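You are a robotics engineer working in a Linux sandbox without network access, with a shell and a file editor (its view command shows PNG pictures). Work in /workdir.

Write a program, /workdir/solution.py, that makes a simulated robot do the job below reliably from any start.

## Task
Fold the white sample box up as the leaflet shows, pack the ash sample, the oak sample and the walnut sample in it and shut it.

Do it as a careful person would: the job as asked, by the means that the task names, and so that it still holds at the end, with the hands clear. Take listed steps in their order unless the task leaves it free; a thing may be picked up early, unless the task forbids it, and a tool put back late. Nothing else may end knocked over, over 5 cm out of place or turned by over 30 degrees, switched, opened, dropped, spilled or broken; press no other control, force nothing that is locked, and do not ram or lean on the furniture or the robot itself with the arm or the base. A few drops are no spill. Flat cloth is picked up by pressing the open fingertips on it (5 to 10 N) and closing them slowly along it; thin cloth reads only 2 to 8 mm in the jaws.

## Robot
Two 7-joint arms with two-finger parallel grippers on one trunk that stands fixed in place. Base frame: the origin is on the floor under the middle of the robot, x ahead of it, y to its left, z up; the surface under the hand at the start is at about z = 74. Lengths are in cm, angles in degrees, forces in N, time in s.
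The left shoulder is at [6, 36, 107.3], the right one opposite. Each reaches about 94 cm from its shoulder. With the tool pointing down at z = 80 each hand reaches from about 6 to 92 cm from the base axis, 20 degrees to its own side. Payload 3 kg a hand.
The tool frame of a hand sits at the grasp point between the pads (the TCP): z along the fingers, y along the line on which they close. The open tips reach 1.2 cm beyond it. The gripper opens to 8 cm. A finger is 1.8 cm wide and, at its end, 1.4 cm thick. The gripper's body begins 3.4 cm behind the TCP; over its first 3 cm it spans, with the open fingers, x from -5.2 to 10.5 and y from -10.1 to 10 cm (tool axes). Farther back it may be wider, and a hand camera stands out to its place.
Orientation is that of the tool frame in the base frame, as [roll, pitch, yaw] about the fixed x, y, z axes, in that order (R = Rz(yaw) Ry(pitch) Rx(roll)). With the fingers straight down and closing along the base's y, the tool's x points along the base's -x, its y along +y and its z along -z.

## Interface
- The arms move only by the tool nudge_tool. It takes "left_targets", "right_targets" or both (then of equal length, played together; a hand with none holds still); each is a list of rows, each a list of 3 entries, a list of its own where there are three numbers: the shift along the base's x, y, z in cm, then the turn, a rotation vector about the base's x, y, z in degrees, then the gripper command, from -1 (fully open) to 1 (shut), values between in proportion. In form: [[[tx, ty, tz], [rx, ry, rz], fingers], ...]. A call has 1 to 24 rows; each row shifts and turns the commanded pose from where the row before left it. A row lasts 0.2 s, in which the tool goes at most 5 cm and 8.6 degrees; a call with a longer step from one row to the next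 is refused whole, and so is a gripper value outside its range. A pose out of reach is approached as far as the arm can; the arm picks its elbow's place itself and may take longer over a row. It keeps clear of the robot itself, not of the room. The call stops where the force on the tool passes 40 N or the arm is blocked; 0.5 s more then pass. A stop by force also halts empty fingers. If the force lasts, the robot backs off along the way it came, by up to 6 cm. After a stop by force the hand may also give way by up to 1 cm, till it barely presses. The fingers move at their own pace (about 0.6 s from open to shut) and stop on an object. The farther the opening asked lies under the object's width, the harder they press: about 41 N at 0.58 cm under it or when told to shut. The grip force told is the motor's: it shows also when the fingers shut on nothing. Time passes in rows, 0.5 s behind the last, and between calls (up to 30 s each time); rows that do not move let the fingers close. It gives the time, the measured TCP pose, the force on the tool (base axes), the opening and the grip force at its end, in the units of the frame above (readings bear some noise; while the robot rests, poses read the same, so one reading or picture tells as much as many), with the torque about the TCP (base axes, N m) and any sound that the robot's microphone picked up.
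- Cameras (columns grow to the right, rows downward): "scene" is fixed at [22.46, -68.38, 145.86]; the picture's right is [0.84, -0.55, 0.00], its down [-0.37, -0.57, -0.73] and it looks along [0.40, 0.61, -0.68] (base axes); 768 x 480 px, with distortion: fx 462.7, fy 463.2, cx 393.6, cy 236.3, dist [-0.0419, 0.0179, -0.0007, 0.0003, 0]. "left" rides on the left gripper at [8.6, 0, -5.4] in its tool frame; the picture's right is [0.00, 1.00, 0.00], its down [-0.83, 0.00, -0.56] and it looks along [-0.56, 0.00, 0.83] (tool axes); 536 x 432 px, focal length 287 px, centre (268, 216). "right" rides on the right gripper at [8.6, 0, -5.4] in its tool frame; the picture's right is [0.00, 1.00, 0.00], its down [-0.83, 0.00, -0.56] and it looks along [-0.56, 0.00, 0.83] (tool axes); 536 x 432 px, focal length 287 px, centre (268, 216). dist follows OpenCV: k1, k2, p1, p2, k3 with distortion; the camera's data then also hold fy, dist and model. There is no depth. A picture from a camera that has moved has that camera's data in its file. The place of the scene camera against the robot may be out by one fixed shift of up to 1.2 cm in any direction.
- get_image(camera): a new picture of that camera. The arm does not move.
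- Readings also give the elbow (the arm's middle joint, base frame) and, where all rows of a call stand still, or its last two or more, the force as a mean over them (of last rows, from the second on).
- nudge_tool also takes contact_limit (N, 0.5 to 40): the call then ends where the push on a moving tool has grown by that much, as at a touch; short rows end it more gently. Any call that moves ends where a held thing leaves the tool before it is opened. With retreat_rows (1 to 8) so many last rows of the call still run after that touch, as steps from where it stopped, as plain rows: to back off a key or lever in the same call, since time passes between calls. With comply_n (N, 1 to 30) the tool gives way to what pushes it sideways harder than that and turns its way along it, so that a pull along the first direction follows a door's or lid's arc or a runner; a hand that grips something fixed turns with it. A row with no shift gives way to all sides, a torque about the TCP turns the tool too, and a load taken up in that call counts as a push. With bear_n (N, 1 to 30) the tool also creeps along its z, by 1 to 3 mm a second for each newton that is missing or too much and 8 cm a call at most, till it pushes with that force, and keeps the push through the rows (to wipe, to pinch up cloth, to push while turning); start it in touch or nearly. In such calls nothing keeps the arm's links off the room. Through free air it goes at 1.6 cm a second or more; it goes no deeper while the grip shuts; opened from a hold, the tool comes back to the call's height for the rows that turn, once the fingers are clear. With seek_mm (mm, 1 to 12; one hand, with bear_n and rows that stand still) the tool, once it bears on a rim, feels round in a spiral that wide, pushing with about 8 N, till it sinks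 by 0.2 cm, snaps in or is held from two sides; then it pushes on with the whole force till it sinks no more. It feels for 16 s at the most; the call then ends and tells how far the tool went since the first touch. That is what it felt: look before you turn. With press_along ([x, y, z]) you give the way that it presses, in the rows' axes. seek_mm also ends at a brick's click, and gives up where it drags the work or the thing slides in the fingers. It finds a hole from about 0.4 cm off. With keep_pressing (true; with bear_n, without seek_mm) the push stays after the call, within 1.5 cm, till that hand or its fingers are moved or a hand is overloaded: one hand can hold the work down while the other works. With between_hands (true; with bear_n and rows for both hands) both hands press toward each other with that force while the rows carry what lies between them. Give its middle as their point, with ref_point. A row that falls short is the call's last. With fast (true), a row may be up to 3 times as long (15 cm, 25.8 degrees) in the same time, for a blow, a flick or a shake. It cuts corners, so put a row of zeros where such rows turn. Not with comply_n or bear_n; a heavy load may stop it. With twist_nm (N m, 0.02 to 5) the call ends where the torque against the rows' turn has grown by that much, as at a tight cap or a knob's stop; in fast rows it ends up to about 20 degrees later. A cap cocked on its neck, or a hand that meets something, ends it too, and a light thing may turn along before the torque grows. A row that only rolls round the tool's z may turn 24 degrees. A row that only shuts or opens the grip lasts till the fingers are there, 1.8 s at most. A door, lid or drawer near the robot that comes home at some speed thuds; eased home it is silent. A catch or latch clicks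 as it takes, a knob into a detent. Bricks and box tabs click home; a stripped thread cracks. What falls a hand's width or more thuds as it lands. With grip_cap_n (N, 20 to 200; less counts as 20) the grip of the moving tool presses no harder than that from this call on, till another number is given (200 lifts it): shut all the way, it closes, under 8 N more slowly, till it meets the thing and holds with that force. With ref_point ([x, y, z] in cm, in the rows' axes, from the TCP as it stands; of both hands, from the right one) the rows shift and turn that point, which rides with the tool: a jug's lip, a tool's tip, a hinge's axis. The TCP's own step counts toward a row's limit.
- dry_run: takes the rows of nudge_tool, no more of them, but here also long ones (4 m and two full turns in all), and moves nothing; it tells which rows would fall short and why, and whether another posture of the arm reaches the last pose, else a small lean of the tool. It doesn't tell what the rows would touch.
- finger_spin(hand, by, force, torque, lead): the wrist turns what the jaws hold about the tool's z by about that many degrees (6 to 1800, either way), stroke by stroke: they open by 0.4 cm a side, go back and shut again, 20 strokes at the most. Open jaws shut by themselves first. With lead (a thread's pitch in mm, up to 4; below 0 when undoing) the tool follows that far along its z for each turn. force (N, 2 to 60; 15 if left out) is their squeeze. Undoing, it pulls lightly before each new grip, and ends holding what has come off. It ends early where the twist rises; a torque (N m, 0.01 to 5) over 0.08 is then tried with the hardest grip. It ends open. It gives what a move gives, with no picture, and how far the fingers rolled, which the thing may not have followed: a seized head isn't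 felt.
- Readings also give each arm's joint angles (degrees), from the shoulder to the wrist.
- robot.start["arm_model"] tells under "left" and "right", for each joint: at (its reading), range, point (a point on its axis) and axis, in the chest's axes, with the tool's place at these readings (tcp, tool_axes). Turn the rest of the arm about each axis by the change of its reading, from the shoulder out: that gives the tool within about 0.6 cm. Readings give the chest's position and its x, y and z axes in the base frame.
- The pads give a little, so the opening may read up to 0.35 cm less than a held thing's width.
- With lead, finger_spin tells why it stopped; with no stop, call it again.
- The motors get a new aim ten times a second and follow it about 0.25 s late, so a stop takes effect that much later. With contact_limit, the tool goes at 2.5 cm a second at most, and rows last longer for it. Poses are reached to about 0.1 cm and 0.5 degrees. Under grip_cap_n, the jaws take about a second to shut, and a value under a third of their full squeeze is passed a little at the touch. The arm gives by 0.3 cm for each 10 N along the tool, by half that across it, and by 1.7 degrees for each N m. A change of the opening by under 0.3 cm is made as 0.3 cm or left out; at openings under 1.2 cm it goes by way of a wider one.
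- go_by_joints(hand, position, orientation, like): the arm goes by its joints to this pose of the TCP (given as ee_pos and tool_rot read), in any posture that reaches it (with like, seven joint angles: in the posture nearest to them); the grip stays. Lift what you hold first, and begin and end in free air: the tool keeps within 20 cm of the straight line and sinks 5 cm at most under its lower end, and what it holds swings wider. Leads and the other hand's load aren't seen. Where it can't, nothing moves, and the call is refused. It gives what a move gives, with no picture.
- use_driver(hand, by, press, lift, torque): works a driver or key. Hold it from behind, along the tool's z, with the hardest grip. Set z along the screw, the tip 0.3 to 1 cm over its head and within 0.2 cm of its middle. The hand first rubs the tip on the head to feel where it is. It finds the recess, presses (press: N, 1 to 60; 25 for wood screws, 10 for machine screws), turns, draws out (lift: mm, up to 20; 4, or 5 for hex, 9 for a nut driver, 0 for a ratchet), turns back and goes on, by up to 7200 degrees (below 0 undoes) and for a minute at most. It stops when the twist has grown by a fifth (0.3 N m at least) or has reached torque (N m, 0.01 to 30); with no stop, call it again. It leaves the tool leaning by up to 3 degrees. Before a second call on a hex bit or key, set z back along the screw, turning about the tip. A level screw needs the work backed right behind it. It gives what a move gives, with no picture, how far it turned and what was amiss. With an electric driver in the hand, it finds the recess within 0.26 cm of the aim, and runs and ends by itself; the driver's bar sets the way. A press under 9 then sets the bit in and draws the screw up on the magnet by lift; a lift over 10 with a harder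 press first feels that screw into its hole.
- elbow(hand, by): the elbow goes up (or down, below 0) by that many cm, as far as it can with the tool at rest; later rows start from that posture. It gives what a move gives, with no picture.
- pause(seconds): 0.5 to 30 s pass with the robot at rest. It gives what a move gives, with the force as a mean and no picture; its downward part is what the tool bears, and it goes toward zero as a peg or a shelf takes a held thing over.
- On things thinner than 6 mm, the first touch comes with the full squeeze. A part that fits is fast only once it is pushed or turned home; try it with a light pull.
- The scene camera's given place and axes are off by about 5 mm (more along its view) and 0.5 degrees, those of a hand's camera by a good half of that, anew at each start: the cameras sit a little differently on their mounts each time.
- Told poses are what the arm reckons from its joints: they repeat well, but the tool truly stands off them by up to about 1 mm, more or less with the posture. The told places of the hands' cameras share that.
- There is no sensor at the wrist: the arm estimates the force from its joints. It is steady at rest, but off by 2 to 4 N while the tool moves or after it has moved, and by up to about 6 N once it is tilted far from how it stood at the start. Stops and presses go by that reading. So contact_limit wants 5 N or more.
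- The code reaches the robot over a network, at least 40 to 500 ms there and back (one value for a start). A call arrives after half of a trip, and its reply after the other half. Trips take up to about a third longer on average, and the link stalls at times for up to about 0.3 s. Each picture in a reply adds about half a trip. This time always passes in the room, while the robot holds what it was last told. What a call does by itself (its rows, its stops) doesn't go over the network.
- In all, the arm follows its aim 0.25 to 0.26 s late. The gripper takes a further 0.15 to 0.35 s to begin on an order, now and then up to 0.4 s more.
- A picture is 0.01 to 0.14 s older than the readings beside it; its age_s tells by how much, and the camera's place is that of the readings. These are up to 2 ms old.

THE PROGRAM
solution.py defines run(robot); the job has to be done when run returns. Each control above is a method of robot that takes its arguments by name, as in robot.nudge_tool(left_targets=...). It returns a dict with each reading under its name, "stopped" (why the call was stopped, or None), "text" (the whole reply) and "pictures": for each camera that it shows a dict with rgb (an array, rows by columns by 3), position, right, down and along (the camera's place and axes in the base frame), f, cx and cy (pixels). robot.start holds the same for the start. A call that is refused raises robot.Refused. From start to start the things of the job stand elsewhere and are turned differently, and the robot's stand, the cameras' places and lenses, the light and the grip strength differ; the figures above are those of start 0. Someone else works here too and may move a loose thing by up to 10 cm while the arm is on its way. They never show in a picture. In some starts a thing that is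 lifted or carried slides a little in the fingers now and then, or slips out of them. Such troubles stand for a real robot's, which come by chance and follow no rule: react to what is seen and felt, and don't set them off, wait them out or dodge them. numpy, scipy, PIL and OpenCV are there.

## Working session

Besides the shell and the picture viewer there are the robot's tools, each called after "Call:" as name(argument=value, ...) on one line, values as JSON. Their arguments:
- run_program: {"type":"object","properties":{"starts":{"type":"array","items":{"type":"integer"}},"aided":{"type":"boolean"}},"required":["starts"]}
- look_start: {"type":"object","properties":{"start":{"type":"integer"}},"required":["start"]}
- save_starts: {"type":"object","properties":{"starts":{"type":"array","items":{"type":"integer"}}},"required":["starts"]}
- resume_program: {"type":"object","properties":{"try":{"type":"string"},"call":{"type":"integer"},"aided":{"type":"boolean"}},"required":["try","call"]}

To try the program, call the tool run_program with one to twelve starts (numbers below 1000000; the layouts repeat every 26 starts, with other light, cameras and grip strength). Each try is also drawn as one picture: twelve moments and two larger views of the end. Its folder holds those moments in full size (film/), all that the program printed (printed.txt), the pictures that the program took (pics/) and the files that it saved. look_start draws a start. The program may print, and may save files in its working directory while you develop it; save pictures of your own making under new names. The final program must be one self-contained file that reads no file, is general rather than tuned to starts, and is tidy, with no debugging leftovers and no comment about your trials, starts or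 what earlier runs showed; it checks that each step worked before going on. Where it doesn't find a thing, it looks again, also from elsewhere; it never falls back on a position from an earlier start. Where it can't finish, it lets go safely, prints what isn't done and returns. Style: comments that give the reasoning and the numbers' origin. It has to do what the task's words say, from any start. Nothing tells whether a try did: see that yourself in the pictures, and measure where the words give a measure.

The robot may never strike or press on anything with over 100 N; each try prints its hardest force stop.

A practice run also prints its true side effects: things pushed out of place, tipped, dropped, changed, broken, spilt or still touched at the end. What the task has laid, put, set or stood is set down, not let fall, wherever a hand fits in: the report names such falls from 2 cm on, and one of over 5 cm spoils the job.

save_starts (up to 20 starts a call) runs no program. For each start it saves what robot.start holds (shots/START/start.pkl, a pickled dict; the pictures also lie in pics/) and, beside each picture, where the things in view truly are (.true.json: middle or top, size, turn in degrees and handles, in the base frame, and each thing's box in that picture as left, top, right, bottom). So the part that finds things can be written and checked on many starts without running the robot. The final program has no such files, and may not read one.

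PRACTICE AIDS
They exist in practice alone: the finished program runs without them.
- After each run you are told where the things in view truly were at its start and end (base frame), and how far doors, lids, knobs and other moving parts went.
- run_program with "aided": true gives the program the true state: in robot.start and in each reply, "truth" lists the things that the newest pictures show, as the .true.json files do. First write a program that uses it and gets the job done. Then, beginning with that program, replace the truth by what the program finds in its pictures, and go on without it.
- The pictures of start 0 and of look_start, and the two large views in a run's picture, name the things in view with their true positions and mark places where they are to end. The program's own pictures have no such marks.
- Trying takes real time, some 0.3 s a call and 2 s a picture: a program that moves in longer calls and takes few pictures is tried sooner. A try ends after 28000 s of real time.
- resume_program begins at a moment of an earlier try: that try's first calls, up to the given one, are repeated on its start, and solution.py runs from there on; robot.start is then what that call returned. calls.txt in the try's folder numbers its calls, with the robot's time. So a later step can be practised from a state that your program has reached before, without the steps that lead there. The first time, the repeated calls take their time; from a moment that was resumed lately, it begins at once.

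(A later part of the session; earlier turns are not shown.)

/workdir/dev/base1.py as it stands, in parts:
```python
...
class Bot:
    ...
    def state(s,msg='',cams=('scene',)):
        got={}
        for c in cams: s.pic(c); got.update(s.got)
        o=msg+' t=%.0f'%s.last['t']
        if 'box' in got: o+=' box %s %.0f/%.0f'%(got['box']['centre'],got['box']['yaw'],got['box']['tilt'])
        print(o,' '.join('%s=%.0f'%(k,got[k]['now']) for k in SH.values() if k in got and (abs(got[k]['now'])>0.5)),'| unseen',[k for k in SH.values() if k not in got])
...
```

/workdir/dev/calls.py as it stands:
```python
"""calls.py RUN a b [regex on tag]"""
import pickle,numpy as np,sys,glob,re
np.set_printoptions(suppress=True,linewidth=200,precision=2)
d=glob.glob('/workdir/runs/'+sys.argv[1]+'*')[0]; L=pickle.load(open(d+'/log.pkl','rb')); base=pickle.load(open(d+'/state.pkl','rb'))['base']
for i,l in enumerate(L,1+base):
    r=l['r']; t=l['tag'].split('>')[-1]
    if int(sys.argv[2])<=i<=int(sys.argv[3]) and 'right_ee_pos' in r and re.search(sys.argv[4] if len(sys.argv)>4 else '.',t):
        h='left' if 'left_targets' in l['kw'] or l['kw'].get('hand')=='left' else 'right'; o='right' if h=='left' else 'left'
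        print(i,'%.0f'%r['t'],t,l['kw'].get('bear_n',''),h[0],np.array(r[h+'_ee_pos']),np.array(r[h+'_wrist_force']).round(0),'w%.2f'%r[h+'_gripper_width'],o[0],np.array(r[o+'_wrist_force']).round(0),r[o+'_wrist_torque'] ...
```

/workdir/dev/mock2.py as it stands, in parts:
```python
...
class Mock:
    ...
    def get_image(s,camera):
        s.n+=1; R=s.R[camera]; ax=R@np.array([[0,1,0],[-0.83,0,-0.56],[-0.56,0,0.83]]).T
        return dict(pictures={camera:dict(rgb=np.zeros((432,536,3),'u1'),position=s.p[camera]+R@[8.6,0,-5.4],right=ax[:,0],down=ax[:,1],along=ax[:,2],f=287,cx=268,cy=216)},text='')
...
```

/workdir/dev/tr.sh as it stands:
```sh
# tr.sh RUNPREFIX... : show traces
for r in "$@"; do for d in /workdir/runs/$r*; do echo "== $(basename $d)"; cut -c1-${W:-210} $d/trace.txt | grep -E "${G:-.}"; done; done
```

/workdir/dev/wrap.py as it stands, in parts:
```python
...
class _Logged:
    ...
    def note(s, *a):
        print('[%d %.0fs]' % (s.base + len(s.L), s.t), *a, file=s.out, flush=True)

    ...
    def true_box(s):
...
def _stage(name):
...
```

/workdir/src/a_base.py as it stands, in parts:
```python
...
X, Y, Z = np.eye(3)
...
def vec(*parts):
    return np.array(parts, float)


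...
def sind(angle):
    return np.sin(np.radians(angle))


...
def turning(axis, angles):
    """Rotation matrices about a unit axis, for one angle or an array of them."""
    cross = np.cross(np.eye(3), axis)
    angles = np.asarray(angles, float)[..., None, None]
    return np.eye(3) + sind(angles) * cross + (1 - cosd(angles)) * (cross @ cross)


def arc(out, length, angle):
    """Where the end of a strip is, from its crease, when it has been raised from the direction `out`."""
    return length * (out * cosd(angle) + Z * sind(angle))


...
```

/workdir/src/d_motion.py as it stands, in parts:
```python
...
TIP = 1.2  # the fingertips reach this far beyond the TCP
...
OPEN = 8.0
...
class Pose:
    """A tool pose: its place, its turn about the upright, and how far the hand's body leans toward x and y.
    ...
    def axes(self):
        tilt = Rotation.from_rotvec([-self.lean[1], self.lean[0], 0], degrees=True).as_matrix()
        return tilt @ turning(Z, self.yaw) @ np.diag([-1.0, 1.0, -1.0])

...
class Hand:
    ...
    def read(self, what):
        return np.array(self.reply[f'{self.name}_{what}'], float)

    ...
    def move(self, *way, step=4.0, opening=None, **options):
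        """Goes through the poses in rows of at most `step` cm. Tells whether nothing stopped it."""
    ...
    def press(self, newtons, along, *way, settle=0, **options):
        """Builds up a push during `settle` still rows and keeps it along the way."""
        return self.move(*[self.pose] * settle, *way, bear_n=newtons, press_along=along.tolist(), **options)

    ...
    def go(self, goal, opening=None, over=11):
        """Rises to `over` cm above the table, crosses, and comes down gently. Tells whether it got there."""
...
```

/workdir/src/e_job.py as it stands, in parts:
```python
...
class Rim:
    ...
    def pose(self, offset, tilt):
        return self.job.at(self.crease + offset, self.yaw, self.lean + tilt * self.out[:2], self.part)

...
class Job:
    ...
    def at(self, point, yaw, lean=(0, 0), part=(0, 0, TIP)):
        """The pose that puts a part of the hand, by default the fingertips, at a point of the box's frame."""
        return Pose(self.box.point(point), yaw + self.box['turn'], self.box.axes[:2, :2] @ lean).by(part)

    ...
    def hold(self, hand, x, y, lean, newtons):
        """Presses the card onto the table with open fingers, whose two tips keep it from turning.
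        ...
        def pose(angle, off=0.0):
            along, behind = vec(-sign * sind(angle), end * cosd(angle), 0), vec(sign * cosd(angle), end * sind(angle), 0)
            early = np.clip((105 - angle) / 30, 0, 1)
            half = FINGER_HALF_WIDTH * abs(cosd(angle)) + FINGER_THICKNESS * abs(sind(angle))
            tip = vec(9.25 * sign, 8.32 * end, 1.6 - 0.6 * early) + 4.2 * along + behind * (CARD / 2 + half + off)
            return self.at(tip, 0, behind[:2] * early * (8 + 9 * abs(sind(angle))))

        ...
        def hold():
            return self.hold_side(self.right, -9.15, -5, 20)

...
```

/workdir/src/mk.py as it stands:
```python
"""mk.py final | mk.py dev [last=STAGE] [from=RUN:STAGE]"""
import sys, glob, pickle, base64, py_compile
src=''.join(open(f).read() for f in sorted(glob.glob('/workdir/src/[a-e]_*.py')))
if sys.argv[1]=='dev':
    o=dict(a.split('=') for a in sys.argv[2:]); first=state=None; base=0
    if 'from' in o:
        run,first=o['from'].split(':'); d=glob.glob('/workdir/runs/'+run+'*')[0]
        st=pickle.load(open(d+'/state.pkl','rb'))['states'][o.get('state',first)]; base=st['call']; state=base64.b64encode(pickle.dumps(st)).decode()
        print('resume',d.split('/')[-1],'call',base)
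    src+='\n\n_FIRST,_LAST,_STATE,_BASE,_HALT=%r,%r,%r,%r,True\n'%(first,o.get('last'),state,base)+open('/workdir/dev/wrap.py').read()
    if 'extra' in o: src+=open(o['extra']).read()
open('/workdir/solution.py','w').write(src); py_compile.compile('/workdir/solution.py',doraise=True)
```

```bash
cd /workdir && cat dev/steps.py | head -230; cat dev/vt.py; ls runs | tail -12; ls runs/041_start0
```

```text
def pad(hand_pose_R, out, opening=8.0):
    """tool offset of the lower edge of the pad that faces against `out`"""
    return vec(0, math.copysign(opening/2, hand_pose_R[:,1]@out), 1.2)

def travel(h, goal, opening=None, high=11):
    top=max(74+high, goal.p[2])
    way=[h.pose.at_height(max(top,h.pose.p[2]))] if h.pose.p[2]<top-0.1 else []
    if way: h.move(*way); h.pose=h.measured()
    if high>5 and np.linalg.norm(goal.at_height(top).p-h.pose.p)>6:
        h.swing(goal.at_height(top+2)+Y*(4 if h.name=='left' else -4))
    h.move(goal.at_height(top), opening=opening, step=2.5)
    return h.move(goal)

def hold(g, h, x, y, yaw, lean, opening=8, n=26):
    goal=g.box.pose((x,y,0.3),yaw,lean)
    travel(h, goal+Z*1.3, opening)
    h.move(goal+Z*-1, step=0.3, contact_limit=8)
    h.bear(n,-Z,wait=8,keep=True)

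def arc(out,L,a): return L*(out*cosd(a)+Z*sind(a))

def lift_edge(g,h,hinge,out,L,yaw,lean,upto,first=24,over=False):
    """hinge, out in box frame"""
    b=g.box; o=b.R@out
    lean=np.array(lean,float)+(12 if over else 2.5)*out[:2]
    ref=pad(b.pose((0,0,0),yaw,lean).R,o)
    P=lambda p: b.pose(p,yaw,lean,ref)
    edge=hinge+out*L
    travel(h,P(edge+out*0.6+Z*1.2),8)
    if over:
        h.move(P(edge+out*0.6-Z*0.9),step=0.5,contact_limit=8); a0=0
    else:
        h.move(P(edge+out*0.6-Z*0.8),step=0.2,contact_limit=5); p0=h.pose
        h.move(h.pose+o*-1.5,step=0.1,contact_limit=6); p=h.pose
        h.bear(14,-o,*[p+(arc(o,L,a)-o*L) for a in np.linspace(0,first,6)[1:]])
        h.move(h.pose+o*(0.8+L*(1-cosd(first))),p0+Z*0.15); a0=8
    h.move(h.pose+o*-2,step=0.2,contact_limit=6); p=h.pose
    h.bear(10,-o,*[p+(arc(o,L,a)-arc(o,L,a0)) for a in np.linspace(a0,50,8)[1:]],wait=4)
    g.info(h,'stage2')
    E=lambda a,off: P(hinge+Z*(0.15-0.8)+arc(out,L,a)+out*(0.15*sind(a)+off))
    h.move(*[E(a,-0.2) for a in np.linspace(55,upto,3)],step=0.7)
    h.move(*[E(a,0.8) for a in np.linspace(upto,upto*0.45,4)],step=1.5)

def overfold(g,h,hinge,out,L,yaw,lean,rest,goal,wait=12,opening=8):
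    b=g.box; o=b.R@out
    ref=pad(b.pose((0,0,0),yaw,lean).R,o,opening) if opening else None
    if ref is None:
        ref=vec(math.copysign(0.9,-b.pose((0,0,0),yaw,lean).R[:,0]@o),0,1.2)
    P=lambda p: b.pose(p,yaw,lean,ref)
    def E(a,off=0.0):
        if a<=90: return P(hinge+Z*(0.15-0.9)+arc(out,L,a)+out*(0.15*sind(a)+off))
        return P(hinge+Z*0.15+arc(out,L-0.9,a)+arc(out,0.15+off,a-90))
    travel(h,E(rest,1.0),opening)
    h.move(*[E(a) for a in np.linspace(rest,goal,12)],step=0.7)
    g.info(h,'over'); g.pause(wait); g.look('held')
    h.move(*[E(a,0.6) for a in np.linspace(goal,goal*0.55,6)],step=1.5)

def ear(g,h,sx,sy,goal=150,wait=4):
    b=g.box
    def E(f,off=0.0):
        d=vec(-sx*sind(f),sy*cosd(f),0); m=vec(sx*cosd(f),sy*sind(f),0)
        early=np.clip((105-f)/30,0,1)
        tip=vec(sx*9.25,sy*8.32,1.0+(1-early)*0.6)+d*4.2+m*(0.15+off+0.9*abs(cosd(f))+1.4*abs(sind(f)))
        return b.pose(tip,0,m[:2]*early*(8+9*abs(sind(f))))
    travel(h,E(0,1.5),0)
    h.move(*[E(f) for f in np.linspace(0,goal,11)],step=1.3,contact_limit=15); g.info(h,'ear'); g.look('ear held',('scene',h.name)); g.pause(wait)
    h.move(*[E(f,0.5) for f in np.linspace(goal,105,4)],step=1.5)

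def away(h,high=13):
    h.move(h.pose.at_height(74+high)); h.pose=h.measured()

def shove(g,h,at,out,goals,yaw,opening=0):
    half=(1.4 if abs(out[0]) else 0.9)
    P=lambda b,off: b.pose(at+out*(half+off),yaw)
    travel(h,P(g.box,1.2)+Z*1.0,opening,high=6)
    if h.move(P(g.box,1.2)+Z*-0.3,step=0.2,contact_limit=5): z=g.tipz
    else: z=g.tipz=h.pose.p[2]
    h.move(h.pose.at_height(z+0.03))
    h.move(*[P(b,0).at_height(z+0.03) for b in [g.box]+goals],step=0.6,contact_limit=12); g.info(h,'shoved')
    h.move(P(goals[-1],0.8).at_height(z+0.3)); away(h,9)

def swung(b,pivot,by):
    p=b.point((0,pivot,0)); c=p+rot(Z,by)@(b.c-p)
    return Box(c[0],c[1],b.turn+by)

def place(g,x,y):
    g.tipz=75.3; b=g.box
    for k in range(8):
        err=[x-b.point((0,v,0))[0] for v in (6,-26)]
        if max(map(abs,err))>1.0:
            i=int(abs(err[1])>abs(err[0])); v,piv=((6,-26),(-26,6))[i]; s=-np.sign(err[i])
            want=math.degrees(math.asin(np.clip((b.point((0,piv,0))[0]-x)/(v-piv),-0.8,0.8)))
            by=want-b.turn
            h,yaw=((g.left,-90),(g.right,90))[i]
            shove(g,h,vec(s*(14.1,12.9)[i],v,0),s*X,[swung(b,piv,by*k) for k in np.linspace(0,1,7)[1:]],yaw)
            if i==0: h.move(Pose((50,30,90),-90))
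        elif abs(y-b.c[1])>1.5:
            d=y-b.c[1]
            if d>0: shove(g,g.right,vec(0,-34.1,0),-Y,[Box(x,y,0)],90,8)
            else: shove(g,g.left,vec(0,19.15,0),Y,[Box(x,y,0)],-90,8)
        else: break
        g.look('shoved')

def sides(g):
    L,R=g.left,g.right
    travel(R,g.box.pose((8,-12,12),90,(0,-20)))
    hold(g,L,0,4.5,-90,(0,15))
    lift_edge(g,R,vec(9.15,-4.5,0),X,4.95,90,(0,-20),68); g.look('far up')
    lift_edge(g,R,vec(-9.15,-4.5,0),-X,4.95,90,(0,-15),68,over=True); g.look('near up')
    away(R)
    hold(g,L,0,16.6,-90,(0,15),n=20)
    for sx,k in ((1,'LS'),(-1,'RS')):
        overfold(g,R,vec(sx*9.15,3,0),sx*X,4.95,90,(0,-15),34,143); away(R); g.look('over')

def ears(g):
    L,R=g.left,g.right
    for sx in (1,-1): ear(g,R,sx,-1); away(R); g.look('back ear')
    away(L)
    hold(g,R,0,-19,90,(0,-10),n=18)
    for sx in (1,-1): ear(g,L,sx,1); away(L); g.look('front ear')

def pinch(g,h,x,y,yaw,lean,z=2.6,opening=4):
    goal=g.box.pose((x,y,z),yaw,lean)
    travel(h,goal,opening)
    h.move(opening=0); h.move(goal+Z*-0.1); g.info(h,'pinch')

def prise(g,h,start,o,L,push,high):
    """start: pose with the pad 0.6 off the edge at table level"""
    h.move(start+Z*0.7); h.pose=h.measured()
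    h.move(start+Z*-0.8,step=0.15,contact_limit=5); idle=h.read('wrist_force')@o
    h.move(h.pose+o*-2.4,step=0.1,contact_limit=6)
    h.bear(push,-o,wait=5); p=h.pose
    h.bear(push,-o,*[p+(Z*z-o*(L-math.sqrt(L*L-z*z))) for z in high*np.linspace(0,1,22)[1:]**1.2],wait=1)
    felt=h.read('wrist_force')@o-idle; g.info(h,'prise %.1f'%felt); g.look('',('scene',h.name))
    return felt>push*0.45

def front_up(g,h,x=-1,first=True):
    b=g.box; o=b.R@Y
    P=lambda y,z: b.pose((x,y,z),0,(0,2.5),(0,4,1.2))
    travel(h,P(19.5,0.7),8)
    if first: prise(g,h,P(19.5,0),o,5.3,15,4.0); h.move(P(19.5,3),step=1); g.look('set',('scene','left'))
    if not prise(g,h,P(19.5,0),o,8,9,4.0): raise RuntimeError
    E=lambda a,off=0: P(8.66+9.6*cosd(a)+off,9.6*sind(a)-0.9)
    h.move(*[E(a) for a in np.linspace(38,82,6)],step=0.6,contact_limit=18); g.info(h,'up'); g.look('',('scene','left'))
    g.pause(6)
    h.move(*[E(a,0.8) for a in np.linspace(80,35,5)],step=1.5); away(h,13); g.look('free',('scene','left'))
    if g.a['FW']<10: raise RuntimeError

def roll(g,h,x=0,w=5.3,rest=42):
    b=g.box
    P=lambda y,z: b.pose((x,y,z),0,(0,0),(0,-w/2-1.4,1.2))
    E=lambda a,off=0: P(8.66+10.2*cosd(a)+off,10.2*sind(a)-1.2)
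    travel(h,E(rest,2.0),w,high=13)
    h.move(*[E(a) for a in np.linspace(rest,88,7)],step=1.0,contact_limit=15); g.info(h,'up'); g.look('',('scene','left'))
    for y,z in ((7.0,8.4),(5.5,7.0),(4.3,5.4),(4.3,3.8),(4.3,2.3)):
        h.move(P(y,z),step=0.7,contact_limit=25); g.info(h,'over'); g.look('',('scene','left'))
    for o in (4,3,2):
        h.move(opening=o); g.info(h,'close'); g.look('',('scene','left'))


class Edge:
    """free edge of a panel and the hand that works it"""
    def __init__(s,g,h,hinge,out,L,yaw,lean,opening=8):
        s.g,s.h,s.hinge,s.out,s.L,s.yaw,s.lean,s.opening=g,h,vec(*hinge,0),out,L,yaw,np.array(lean,float),opening
    def P(s,p,tilt=0):
        b=s.g.box; lean=s.lean+tilt*s.out[:2]; R=b.pose((0,0,0),s.yaw,lean).R; o=b.R@s.out
        ref=pad(R,o,s.opening) if s.opening else vec(-math.copysign(0.9,R[:,0]@o),0,1.2)
        return b.pose(s.hinge+p,s.yaw,lean,ref)
    def E(s,a,off=0.0,tilt=2.5):
        if a<=90: return s.P(Z*(0.15-0.9)+arc(s.out,s.L,a)+s.out*(0.15*sind(a)+off),tilt)
        return s.P(Z*0.15+arc(s.out,s.L-0.9,a)+arc(s.out,0.15+off,a-90),tilt)
    def prise(s,push,stages,tilt):
        g,h=s.g,s.h; o=g.box.R@s.out
        start=s.P(s.out*(s.L+0.6),tilt)
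        travel(h,start+Z*0.8,s.opening,high=s.high); s.high=0
        if not h.move(start+Z*-0.9,step=0.15,contact_limit=5): h.move(h.pose+Z*-0.08)
        idle=h.read('wrist_force')@o
        h.bear(push,-o,wait=10); a0=0
        for a in stages:
            n=math.ceil(s.L*math.radians(a-a0)/(0.14 if a<=30 else 0.25)/(s.L/4.5)**0.6); p=h.pose+-arc(o,s.L,a0)
            h.bear(push,-o,*[p+arc(o,s.L,v) for v in np.linspace(a0,a,n+1)[1:]],wait=0); a0=a
            felt=h.read('wrist_force')@o-idle; g.info(h,'prise %d: %.1f'%(a,felt))
            if felt<0.4*push and push>12: return False
        return True
    def back(s,tilt):
        s.h.move(s.P(s.out*(s.L+0.6),tilt).at_height(s.h.pose.p[2]),step=1.5)
    def lift(s,over=False):
        s.high=11; tilt=10 if over else 2.5 if s.opening else 0
        if not over:
            for k in range(4):
                ok=s.prise(16+k,(15,29),tilt); s.back(tilt); s.g.look('nick',('scene',s.h.name))
                if ok: break
            else: raise RuntimeError
        s.prise(10,(25,48),tilt)
        s.tilt=tilt
    def fold(s,start,goal,wait,tilt):
        g,h=s.g,s.h
        h.move(*[s.E(a,-0.1,s.tilt+(tilt-s.tilt)*k) for a,k in zip(np.linspace(start,goal,12),np.linspace(0,1,12))],step=0.7,contact_limit=20)
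        g.info(h,'over'); g.pause(wait); g.look('held',('scene',h.name))
        h.move(*[s.E(a,0.6,tilt) for a in np.linspace(goal,goal*0.52,6)],step=1.5); away(h); g.look('rest',('scene',h.name))

def lid_flaps(g,wings=(1,-1)):
    L,R=g.left,g.right
    for sx in wings:
        hold(g,L,-1.3*sx,-16,-90,(0,10),opening=8,n=30)
        e=Edge(g,R,(sx*8.68,-25),sx*X,4.2,90,(0,-12)); e.lift(over=sx<0); e.fold(55,152,12,8)
    e=Edge(g,R,(0,-29.85),-Y,4.25,90,(0,0),0); e.lift(); e.fold(55,100,12,5)


def lid_point(a,s,n=0.0):
    """point s along the lid, n off its inner face, after a degrees of back wall + lid"""
    w=min(a,90)
    return vec(0,-8.66,0.15)+arc(-Y,4.89,w)+arc(-Y,s,a)+arc(-Y,n,a+90)


def back_up(g):
    L,R=g.left,g.right; b=g.box
    away(L); pinch(g,L,-9.15,4,-90,(0,18),z=2.6)
    W=lambda a: b.pose(lid_point(a,12.3,3.0)+X*8.55,90,(0,np.interp(a,(0,88),(-5,42))),(0,0,0.4))
    travel(R,W(0),3.2); R.move(opening=0,grip_cap_n=20); g.info(R,'wing')
    R.move(*[W(a) for a in np.linspace(0,88,12)],step=1.0,contact_limit=15); g.info(R,'up'); g.look('lid',('scene','right')); g.pause(10)
    R.move(*[W(a) for a in np.linspace(88,55,5)],step=1.5); R.move(opening=3.2); R.move(R.pose+R.pose.R[:,2]*-7); g.look('free',('scene','right'))
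    R.move(Pose(R.pose.p+vec(0,-8,6),90)); L.move(opening=3); away(L,12)

def pick(g,h,name):
    t=g.T[name+' sample']; yaw=t['yaw']%180-180
    goal=Pose((*t['centre'][:2],74+0.5+1.2),yaw)
    travel(h,goal+Z*2.5,6,high=9); h.move(goal,step=0.8,contact_limit=10)
    h.move(opening=0,grip_cap_n=200); g.info(h,'grip')
import sys,glob,json,pickle,time
import numpy as np,cv2
np.set_printoptions(suppress=True,linewidth=200,precision=2)
exec(''.join(open('/workdir/src/'+f).read() for f in ('a_base.py','b_model.py','c_vision.py')))
def start(s):
    st=pickle.load(open(f'/workdir/shots/{s}/start.pkl','rb')); T={}
    for f in glob.glob(f'/workdir/shots/{s}/pics/*.true.json'):
        for t in json.load(open(f))['things']: T[t['name']]=t
    return {c:View(st['pictures'][c],np.zeros(6)) for c in ('left','right')},T
def draw(view,things,k=1):
    im=cv2.resize(np.ascontiguousarray(np.asarray(view.picture['rgb'])[...,::-1]),None,fx=k,fy=k,interpolation=cv2.INTER_CUBIC)
    for t in things:
        marks,shown=view.in_sight(t); e=view.evidence(t,marks[None],0.2)[0]
        for p,s,v in zip(view.project(marks[:,0])[0],shown,e):
            if s: cv2.circle(im,tuple(((p+.5)*k*16-8).astype(int).tolist()),20,(0,200,0) if v>0.4 else (0,0,255),-1,cv2.LINE_AA,4)
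    return im
def sheet(ims,cols):
    ims=list(ims)
    while len(ims)%cols: ims.append(ims[0]*0)
    cv2.imwrite('/workdir/v/a.png',np.vstack([np.hstack(ims[i:i+cols]) for i in range(0,len(ims),cols)]))
034_start10
035_start10
036_start10
037_start10
038_start10
039_start10
040_start0
040_start1
040_start18
040_start8
041_start0
041_start1
calls.txt
film
film.png
log.pkl
pics
printed.txt
solution.py
state.pkl
trace.txt
```

View /workdir/start0/pics/000_scene.png

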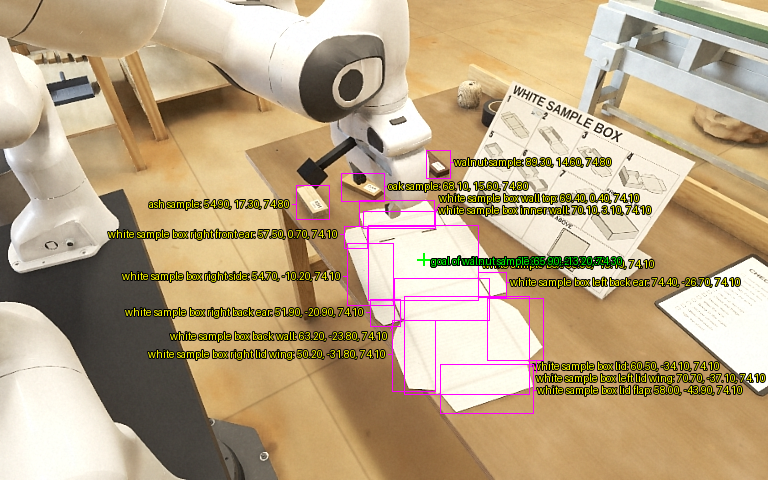

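```bash
cd /workdir && G='.' W=170 sh dev/tr.sh 041_start0 | sed -n '1,200p' | awk '/calibrate/{f=1} f' | head -50; python3 dev/calls.py 041_start0 159 235 | cut -c1-150
```

```text
[141 243s] ## calibrate
[159 268s] box [59.1 -3.3  0.1] [59.2 -3.5 -0.5] mounts [-0.32  0.05  0.24  0.36 -0.11 -0.63] [-0.05  0.3  -0.08  0.45  0.55 -0.85]
[159 268s] ## fold_sides
[168 287s] fit ok ag 1.00 [59.2 -3.2  0.1] err [-0.11  0.3   0.54] FS=-1/0(1.00)  cpu 0.1
[207 359s] fit ok ag 1.00 [58.4 -3.4 -4.7] err [-0.03  0.21  0.63] FS=-1/0(1.00)  cpu 0.2
[229 399s] fit ok ag 1.00 [58.2 -3.3 -5.8] err [-0.06  0.25  0.62] FS=20/31(1.00)  cpu 0.2
[245 428s]   ! fold_sides>fold>lift>lift>back_off:684 stopped in row 2 (left hand): the force on the tool passed its limit at 40 N (the readings are from after the stop);
[258 454s] fit FAIL ag 0.00 [58.2 -3.3 -5.8] err [ 4.64 -3.35 23.41] FS=20/33(0.00)  cpu 0.6
[261 456s] fit ok ag 0.66 [ 53.4   0.  -28.6] err [-0.16  0.02  0.44] FS=32/33(0.50)  cpu 0.6
[270 472s] fit ok ag 0.73 [ 53.7   0.2 -28.6] err [0.06 0.31 0.51] NS=-1/0(1.00)  cpu 0.1
[291 515s] fit ok ag 0.56 [ 54.3   0.1 -26.7] err [-0.05  0.27  0.76] NS=36/29(0.45)  cpu 0.2
[300 529s] fit ok ag 0.73 [ 54.2   0.1 -26.8] err [0.02 0.28 0.76] FS=22/34(1.00) ~NS=36/29  cpu 0.2
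[311 561s] fit ok ag 0.48 [ 54.2   0.1 -27.3] err [0.05 0.22 0.53] FS=83/83(0.39) ~NS=36/29  cpu 0.2
[322 592s] fit ok ag 0.40 [ 54.4   0.1 -26.6] err [0.02 0.25 0.59] NS=82/81(0.41)  cpu 0.2
[322 592s] ## fold_ears
[332 618s] fit ok ag 0.34 [ 54.3   0.  -27. ] err [0.04 0.23 0.41] FS=121/77(0.03) FBE=-0/88(0.40)  cpu 0.2
[342 644s] fit ok ag 0.43 [ 54.3   0.  -27. ] err [0.04 0.22 0.4 ] FS=74/74(0.43) FBE=83/88(0.42)  cpu 0.2
[352 671s] fit ok ag 0.36 [ 54.5   0.  -27. ] err [0.16 0.2  0.39] NS=124/75(0.04) NBE=-0/86(0.40) ~FBE=83/88  cpu 0.2
[362 698s] fit ok ag 0.37 [ 54.5  -0.  -27. ] err [0.16 0.19 0.33] NS=123/72(0.03) NBE=-0/88(0.40) ~FBE=83/88  cpu 0.2
[372 726s] fit ok ag 0.38 [ 54.5  -0.  -27. ] err [0.16 0.18 0.35] NS=122/71(0.04) NBE=-0/88(0.40) ~FBE=83/88  cpu 0.2
[382 754s] fit ok ag 0.38 [ 54.4  -0.  -27. ] err [0.15 0.17 0.35] NS=121/71(0.04) NBE=0/88(0.40) ~FBE=83/88  cpu 0.2
[392 781s] fit ok ag 0.39 [ 54.5  -0.  -27. ] err [0.15 0.17 0.31] NS=127/70(0.03) NBE=-1/88(0.47) ~FBE=83/88  cpu 0.2
[402 808s] fit ok ag 0.38 [ 54.5  -0.  -27. ] err [0.15 0.18 0.36] NS=125/69(0.04) NBE=-0/88(0.47) ~FBE=83/88  cpu 0.2
[412 836s] fit ok ag 0.40 [ 54.5  -0.  -27. ] err [0.16 0.18 0.33] NS=123/68(0.04) NBE=-0/88(0.47) ~FBE=83/88  cpu 0.2
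[419 848s] ## end
159 268 go:616  l [ 48.06  34.06 102.02] [-1.  0.  0.] w7.99 r [ 1. -0.  0.] 0.01 
160 272 wait:580  r [ 47.99 -33.98 102.02] [ 0. -0. -0.] w7.94 l [-1.  0.  0.] 0.0 
161 275 swing:603  l [59.05  5.52 87.  ] [-1.  1. -1.] w7.99 r [-1. -0. -0.] 0.06 
162 276 go:616  l [59.05  1.63 84.92] [-0.  1. -0.] w7.99 r [-1. -0. -1.] 0.03 
163 280 go:618  l [59.05  1.56 76.73] [-1. -0.  2.] w7.99 r [-0.  0. -0.] 0.04 
164 282 hold:1040  l [59.08  1.56 75.77] [-1. -0.  2.] w7.99 r [-0.  0. -0.] 0.05 STOP
165 284 hold:1041 26 l [59.09  1.55 75.73] [-7.  5. 26.] w7.99 r [-1.  0. -0.] 0.06 
166 286 swing:603  r [ 59.04 -19.23  96.22] [ 2.  2. -0.] w7.94 l [-7.  4. 25.] 0.11 
167 287 go:616  r [ 59.09 -15.27  94.19] [ 1.  1. -1.] w7.94 l [-4.  2. 25.] 0.14 
169 288 wait:580  r [ 59.   -15.27  94.23] [ 1.  1. -1.] w7.94 l [-7.  5. 26.] 0.16 
170 290 swing:603  r [ 69.89 -12.14  87.04] [0. 1. 0.] w7.94 l [-4.  3. 25.] 0.12 
171 291 go:616  r [69.99 -8.17 84.94] [0. 0. 0.] w7.94 l [-4.  2. 24.] 0.14 
172 295 go:618  r [69.93 -8.15 76.08] [-1.  2.  0.] w7.94 l [-4.  3. 25.] 0.12 
173 297 touch_down:662  r [69.97 -8.15 75.66] [-1.  2. -0.] w7.94 l [-4.  3. 25.] 0.12 STOP
174 298 touch_down:664  r [69.94 -8.15 75.62] [-1.  2.  0.] w7.96 l [-4.  3. 25.] 0.13 
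175 300 prise:671 16 r [68.82 -8.52 75.81] [15. -1. -1.] w8.01 l [-7.  3. 26.] -0.51 
176 302 prise:677 16 r [65.62 -8.16 76.82] [ 2.  1. -0.] w7.94 l [-7.  2. 26.] -0.45 
177 304 back_off:684  r [69.83 -8.09 76.83] [ 0.  1. -3.] w7.94 l [-7.  2. 26.] -0.43 
178 305 go:616  r [69.86 -8.14 76.15] [-0.  1. -2.] w7.94 l [-6.  2. 26.] -0.41 
179 307 touch_down:662  r [69.82 -8.12 75.63] [-0.  2. -1.] w7.94 l [-6.  1. 26.] -0.39 STOP
180 307 touch_down:664  r [69.93 -8.1  75.64] [-1.  2.  1.] w7.94 l [-7.  2. 26.] -0.39 
181 310 prise:671 17 r [68.57 -8.31 75.66] [15.  0. -2.] w8.01 l [-8.  2. 27.] -0.51 
182 312 prise:677 17 r [65.36 -8.15 76.8 ] [ 1.  2. -1.] w7.94 l [-8.  1. 26.] -0.41 
183 314 back_off:684  r [69.85 -8.11 76.81] [-1.  1. -1.] w7.94 l [-8.  1. 26.] -0.39 
184 315 go:616  r [69.96 -8.11 76.09] [-2.  1.  0.] w7.94 l [-8.  1. 27.] -0.39 
185 316 touch_down:662  r [69.92 -8.13 75.67] [-1.  0. -0.] w7.94 l [-7.  1. 26.] -0.36 STOP
186 318 touch_down:664  r [69.91 -8.13 75.64] [-1.  0.  3.] w7.94 l [-6.  0. 26.] -0.34 
187 321 prise:671 18 r [68.31 -8.36 75.65] [16. -1. -1.] w8.01 l [-8.  2. 26.] -0.54 
188 323 prise:677 18 r [65.61 -8.11 76.75] [ 0.  1. -1.] w7.94 l [-8.  1. 25.] -0.43 
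189 324 back_off:684  r [69.95 -8.14 76.71] [ 0.  0. -0.] w7.94 l [-8.  1. 26.] -0.42 
190 325 go:616  r [69.98 -8.13 76.12] [0. 1. 0.] w7.94 l [-8.  1. 25.] -0.39 
191 327 touch_down:662  r [69.96 -8.14 75.65] [0. 1. 1.] w7.94 l [-7.  1. 25.] -0.38 STOP
192 328 touch_down:664  r [69.96 -8.14 75.65] [0. 1. 2.] w7.94 l [-7.  1. 25.] -0.36 
193 330 prise:671 19 r [67.94 -8.35 75.77] [16.  0.  0.] w8.01 l [-9.  2. 25.] -0.53 
194 333 prise:677 19 r [64.95 -8.16 76.82] [ 2.  0. -1.] w7.94 l [-8.  2. 26.] -0.46 
195 334 back_off:684  r [69.97 -8.14 76.8 ] [ 0.  2. -1.] w7.94 l [-8.  2. 26.] -0.43 
196 335 go:616  r [70.02 -8.08 76.11] [ 1.  2. -0.] w7.94 l [-8.  2. 26.] -0.46 
197 337 touch_down:662  r [69.98 -8.14 75.64] [0. 2. 2.] w7.96 l [-7.  2. 26.] -0.39 STOP
198 338 touch_down:664  r [69.97 -8.15 75.64] [1. 2. 2.] w7.96 l [-7.  2. 26.] -0.4 
199 340 prise:671 10 r [68.31 -8.15 75.66] [2. 0. 2.] w7.96 l [-8.  2. 26.] -0.37 
200 344 prise:677 10 r [65.47 -8.15 77.62] [ 1. -0.  0.] w7.94 l [-7.  2. 26.] -0.33 
201 346 prise:677 10 r [62.08 -8.15 79.19] [ 2.  1. -1.] w7.94 l [-7.  1. 25.] -0.29 
202 351 fold:713  r [66.19 -8.12 79.28] [ 0.  1. -1.] w7.94 l [-7.  2. 26.] -0.27 
203 353 fold:715  r [69.24 -8.09 77.44] [-1.  1.  0.] w7.94 l [-6.  1. 25.] -0.26 
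204 354 rise:592  r [69.24 -8.16 94.27] [1. 1. 0.] w7.94 l [-6.  2. 26.] -0.26 
205 357 swing:603  r [ 59.18 -19.21  96.18] [ 0.  2. -1.] w7.94 l [-6.  1. 25.] -0.21 
206 359 go:616  r [ 59.21 -15.24  94.25] [ 1.  2. -1.] w7.94 l [-6.  0. 25.] -0.23 
208 360 wait:580  r [ 59.21 -15.26  94.24] [ 1.  2. -0.] w7.94 l [-5.  0. 25.] -0.21 
209 361 swing:603  r [ 68.65 -13.19  87.  ] [ 0.  1. -0.] w7.94 l [-6.  0. 26.] -0.23 
210 362 go:616  r [68.76 -9.21 85.03] [ 1.  2. -1.] w7.94 l [-4.  1. 25.] -0.22 
211 366 go:618  r [68.73 -9.21 76.09] [-0.  0. -1.] w7.94 l [-6.  0. 26.] -0.16 
212 368 touch_down:662  r [68.8  -9.24 75.65] [-3. -2.  1.] w7.92 l [-5.  0. 25.] -0.17 STOP
213 369 touch_down:664  r [68.76 -9.24 75.64] [ 1.  0. -1.] w7.96 l [-5.  0. 25.] -0.16 
214 372 prise:671 16 r [67.77 -9.39 75.7 ] [14. -1. -1.] w8.01 l [-7.  1. 26.] -0.58 
215 374 prise:677 16 r [67.47 -9.48 76.85] [16. -2. -4.] w8.01 l [-9.  2. 27.] -0.64 
216 377 prise:677 16 r [66.94 -9.43 78.09] [14. -2. -0.] w8.01 l [-9.  2. 27.] -0.63 
217 378 back_off:684  r [68.11 -8.85 77.89] [ 1.  1. -2.] w7.94 l [-9.  2. 27.] -0.56 
218 378 go:616  r [68.15 -8.86 75.92] [ 1.  2. -1.] w7.94 l [-8.  2. 26.] -0.56 
219 380 touch_down:662  r [68.2  -8.85 75.71] [ 1.  0. -1.] w7.94 l [-7.  2. 26.] -0.5 STOP
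220 381 touch_down:664  r [68.18 -8.84 75.68] [1. 0. 2.] w7.94 l [-7.  1. 26.] -0.5 
221 383 prise:671 10 r [67.68 -8.84 75.83] [11.  3.  1.] w8.01 l [-7.  1. 26.] -0.52 
222 387 prise:677 10 r [67.   -8.78 77.66] [ 7.  3. -3.] w8.01 l [-7.  1. 26.] -0.52 
223 389 prise:677 10 r [65.72 -8.84 79.26] [ 4.  1. -0.] w8.01 l [-7.  1. 26.] -0.51 
224 392 fold:713  r [65.02 -8.8  79.32] [7. 3. 1.] w8.01 l [-7.  1. 26.] -0.49 
225 394 fold:715  r [67.78 -8.95 77.36] [ 1.  1. -0.] w7.94 l [-6.  0. 25.] -0.46 
226 396 rise:592  r [67.81 -8.88 94.13] [-1.  0. -2.] w7.94 l [-6.  1. 25.] -0.43 
227 398 swing:603  r [ 57.32 -19.37  96.18] [1. 2. 0.] w7.94 l [-5.  0. 24.] -0.41 
228 399 go:616  r [ 57.44 -15.3   94.17] [ 1.  1. -1.] w7.94 l [-5. -1. 25.] -0.4 
230 400 wait:580  r [ 57.44 -15.34  94.15] [ 1.  0. -2.] w7.94 l [-5. -1. 25.] -0.37 
231 402 swing:603  r [ 68.51 -13.3   86.99] [-0.  2. -2.] w7.94 l [-6.  1. 26.] -0.34 
232 403 go:616  r [68.35 -9.48 84.98] [2. 1. 1.] w7.94 l [-5. -1. 24.] -0.31 
233 408 go:618  r [68.35 -9.47 76.11] [-0. -0.  1.] w7.94 l [-5. -1. 25.] -0.29 
234 409 touch_down:662  r [68.4  -9.47 75.64] [ 0.  0. -1.] w7.94 l [-6. -0. 25.] -0.3 STOP
235 410 touch_down:664  r [68.4  -9.45 75.64] [ 0. -0.  0.] w7.94 l [-5. -0. 25.] -0.26 
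```

```bash
cd /workdir && cat > dev/x1.py <<'EOF'

def _exp(self):
    r=_R; L,R=self.left,self.right
    def sync():
        r.get_image(camera='scene'); tb=r.true_box(); self.box.state[:3]=tb; return tb, r.fresh['far side']['now'] if 'far side' in r.fresh else -99
    sync()
    self.hold(L,0,4.5,18,30)
    for bias,lean,tilt,push in ((0,20,2.5,16),(-4,20,2.5,16),(4,20,2.5,16),(-8,20,2.5,16),(-4,20,2.5,11),(-4,12,2.5,16),(-4,20,5,16),(0,12,2.5,16),(-4,12,2.5,11),(-4,20,2.5,7)):
        tb0,a0=sync()
        def P(x,z):
            return self.at((x,-4.5,z),90+bias,turning(Z,bias)[:2,:2]@vec(tilt,-lean),(0,4*np.sign(X@Pose(X,90).axes[:,1]),TIP))
        out=self.box.axes@X
        if a0>0.4:
            R.go(P(13,1.5),OPEN,over=3); R.move(P(13,0),step=0.2,contact_limit=8); R.move(P(13,1.5)); tb0,a0=sync()
        R.go(P(14.7,0.9),OPEN,over=11 if R.pose.p[2]>85 else 2)
        R.move(P(14.7,-0.9),step=0.15,contact_limit=5); R.move(R.pose+-0.08*Z); z0=R.read('ee_pos')[2]
        R.press(push,-out,settle=10); z1=R.read('ee_pos')[2]
        c=R.pose+-arc(out,4.95,0)
        R.press(push,-out,*[c+arc(out,4.95,a) for a in np.linspace(0,9,7)[1:]])
        z2=R.read('ee_pos')[2]; f=R.read('wrist_force')
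        tb,a=sync()
        r.note((bias,lean,tilt,push),'a0 %.1f z %.2f %+.2f %+.2f'%(a0,z0,z1-z0,z2-z0),'F',f,'angle %.1f -> rise %.2f slip %.2f'%(a,4.95*sind(a),z2-z0-4.95*sind(a)),'box',tb-tb0)
        R.move(P(14.9,1.2),step=1.5)
Job.fold_sides=_exp; _stage('fold_sides')
EOF
python3 src/mk.py dev from=041_start0:fold_sides last=fold_sides extra=dev/x1.py
```

```text
resume 041_start0 call 159
```

Call:
resume_program(try="041_start0", call=159, aided=true)

```text
start 0: the program ran to its end; ended at 378 s after 89 calls; force stops 0; side effects: sample box is still touched; picture: runs/042_start0/film.png
truly, at the start (base frame, cm): white sample box middle [65.9, -13.1, 74.1], turned 166.0 degrees; ash sample middle [54.9, 17.3, 74.8], turned -93.0 degrees; white sample box inside top [65.9, -13.2, 74.3], turned 166.0 degrees; oak sample middle [68.1, 15.6, 74.8], turned -70.0 degrees; walnut sample middle [89.3, 14.6, 74.8], turned -94.0 degrees; white sample box right back ear middle [51.9, -20.9, 74.1], turned to 0.0 degrees (shut 90.0, open 0.0); white sample box right lid wing middle [50.2, -31.8, 74.1], turned to 0.0 degrees (shut 90.0, open 0.0); white sample box right side middle [54.7, -10.2, 74.1], turned to 0.0 degrees (shut 90.0, open 0.0); white sample box back wall middle [63.2, -23.8, 74.1], turned to -0.0 degrees (shut 90.0, open 0.0); white sample box lid middle [60.5, -34.1, 74.1], turned to 0.0 degrees (shut 90.0, open 0.0); white sample box right front ear middle [57.5, 0.7, 74.1], turned to -0.0 degrees (shut 90.0, open 0.0); white sample box inner wall middle [70.1, 3.1, 74.1], turned to -0.0 degrees (shut 90.0, open 0.0); white sample box lid flap middle [58.0, -43.9, 74.1], turned to 0.0 degrees (shut 90.0, open 0.0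); white sample box wall top middle [69.4, 0.4, 74.1], turned to -0.0 degrees (shut 90.0, open 0.0); white sample box left back ear middle [74.4, -26.7, 74.1], turned to 0.0 degrees (shut 90.0, open 0.0); white sample box left lid wing middle [70.7, -37.1, 74.1], turned to 0.0 degrees (shut 90.0, open 0.0)
truly, at the end (base frame, cm): white sample box middle [58.7, -3.8, 74.1], turned 176.0 degrees; ash sample middle [54.7, 26.4, 74.8], turned -90.0 degrees; white sample box inside top [58.7, -4.0, 74.3], turned 176.0 degrees; oak sample middle [62.9, 26.3, 74.8], turned -90.0 degrees; walnut sample middle [72.7, 25.2, 74.8], turned -91.0 degrees; white sample box left side middle [70.3, -4.6, 74.2], turned to 0.5 degrees (shut 90.0, open 0.0); white sample box front wall middle [59.5, 7.3, 74.2], turned to 0.1 degrees (shut 90.0, open 0.0); white sample box left back ear middle [69.5, -15.7, 74.2], turned to 0.1 degrees (shut 90.0, open 0.0); white sample box wall top middle [59.7, 10.0, 74.2], turned to -0.0 degrees (shut 90.0, open 0.0); white sample box inner wall middle [59.9, 12.8, 74.2], turned to 0.0 degrees (shut 90.0, open 0.0); white sample box back wall middle [58.0, -14.9, 74.1], turned to 0.0 degrees (shut 90.0, open 0.0); white sample box right side middle [47.1, -3.1, 74.2], turned to 0.1 degrees (shut 90.0, open 0.0); white sample box left front ear middle [71.1, 6.6, 74.2], turned to 0.1 degrees (shut 90.0, open 0.0); white sample box right front ear middle [47.9, 8.2, 74.2], turned to 0.0 degrees (shut 90.0, open 0.0); white sample box left lid wing middle [67.8, -26.6, 74.2], turned to 0.0 degrees (shut 90.0, open 0.0); white sample box lid middle [57.2, -25.5, 74.2], turned to -0.0 degrees (shut 90.0, open 0.0)
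truly, parts that move: white sample box right back ear turns from 90 (shut) to 0 (open) degrees: 0 at the start, 0 to 0 on the way, 0 at the end; white sample box right lid wing turns from 90 (shut) to 0 (open) degrees: 0 at the start, 0 to 0 on the way, 0 at the end; white sample box right side turns from 90 (shut) to 0 (open) degrees: 0 at the start, 0 to 0.1 on the way, 0.1 at the end; white sample box back wall turns from 90 (shut) to 0 (open) degrees: -0 at the start, -0 to -0 on the way, 0 at the end; white sample box lid turns from 90 (shut) to 0 (open) degrees: 0 at the start, 0 to 0 on the way, -0 at the end; white sample box right front ear turns from 90 (shut) to 0 (open) degrees: -0 at the start, -0 to -0 on the way, 0 at the end; white sample box inner wall turns from 90 (shut) to 0 (open) degrees: -0 at the start, -0 to -0 on the way, 0 at the end; white sample box lid flap turns from 90 (shut) to 0 (open) degrees: 0 at the start, 0 to 0 on the way, -0 at the end
```

```bash
cd /workdir && W=200 sh dev/tr.sh 042
```

```text
== 042_start0
[159 268s] ## fold_sides
[175 295s] (0, 20, 2.5, 16) a0 0.0 z 75.65 +0.06 +0.83 F [15.2 -1.9 -1.3] angle 9.9 -> rise 0.85 slip -0.02 box [-0.2 -0.1 -1.3]
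[183 304s] (-4, 20, 2.5, 16) a0 0.1 z 75.84 +0.11 +0.88 F [14.8 -0.4 -5.3] angle 12.1 -> rise 1.04 slip -0.16 box [-0.1 -0.1 -0.5]
[191 313s] (4, 20, 2.5, 16) a0 0.0 z 75.72 +0.09 +0.69 F [ 0.  1. -1.] angle 0.0 -> rise 0.00 slip 0.69 box [-0.1  0.  -0.2]
[199 323s] (-8, 20, 2.5, 16) a0 0.0 z 75.66 -0.03 +0.70 F [15.3 -0.6 -3.9] angle 8.8 -> rise 0.76 slip -0.06 box [-0.1 -0.1 -0.6]
[207 332s] (-4, 20, 2.5, 11) a0 0.2 z 75.69 +0.04 +0.64 F [11.6  1.3 -2.8] angle 7.8 -> rise 0.67 slip -0.03 box [-0.1  0.  -0.2]
[215 341s] (-4, 12, 2.5, 16) a0 0.4 z 75.60 +0.10 +0.75 F [15.7 -0.5 -1.9] angle 9.8 -> rise 0.84 slip -0.09 box [-0.1  0.  -0.7]
[223 350s] (-4, 20, 5, 16) a0 0.0 z 76.12 +0.01 +0.65 F [ 0.7  1.2 -0.9] angle 0.0 -> rise 0.00 slip 0.65 box [0.  0.  0.2]
[231 360s] (0, 12, 2.5, 16) a0 0.0 z 75.60 +0.04 +0.76 F [15.3  0.9 -2. ] angle 9.4 -> rise 0.81 slip -0.05 box [-0.1  0.  -0.5]
[239 368s] (-4, 12, 2.5, 11) a0 0.0 z 75.64 +0.05 +0.80 F [12.   3.4 -3.7] angle 9.9 -> rise 0.85 slip -0.05 box [0. 0. 0.]
[247 377s] (-4, 20, 2.5, 7) a0 0.1 z 75.69 +0.02 +0.58 F [ 6.7  1.4 -2.9] angle 6.8 -> rise 0.59 slip -0.01 box [0. 0. 0.]
[248 378s] ## end
```

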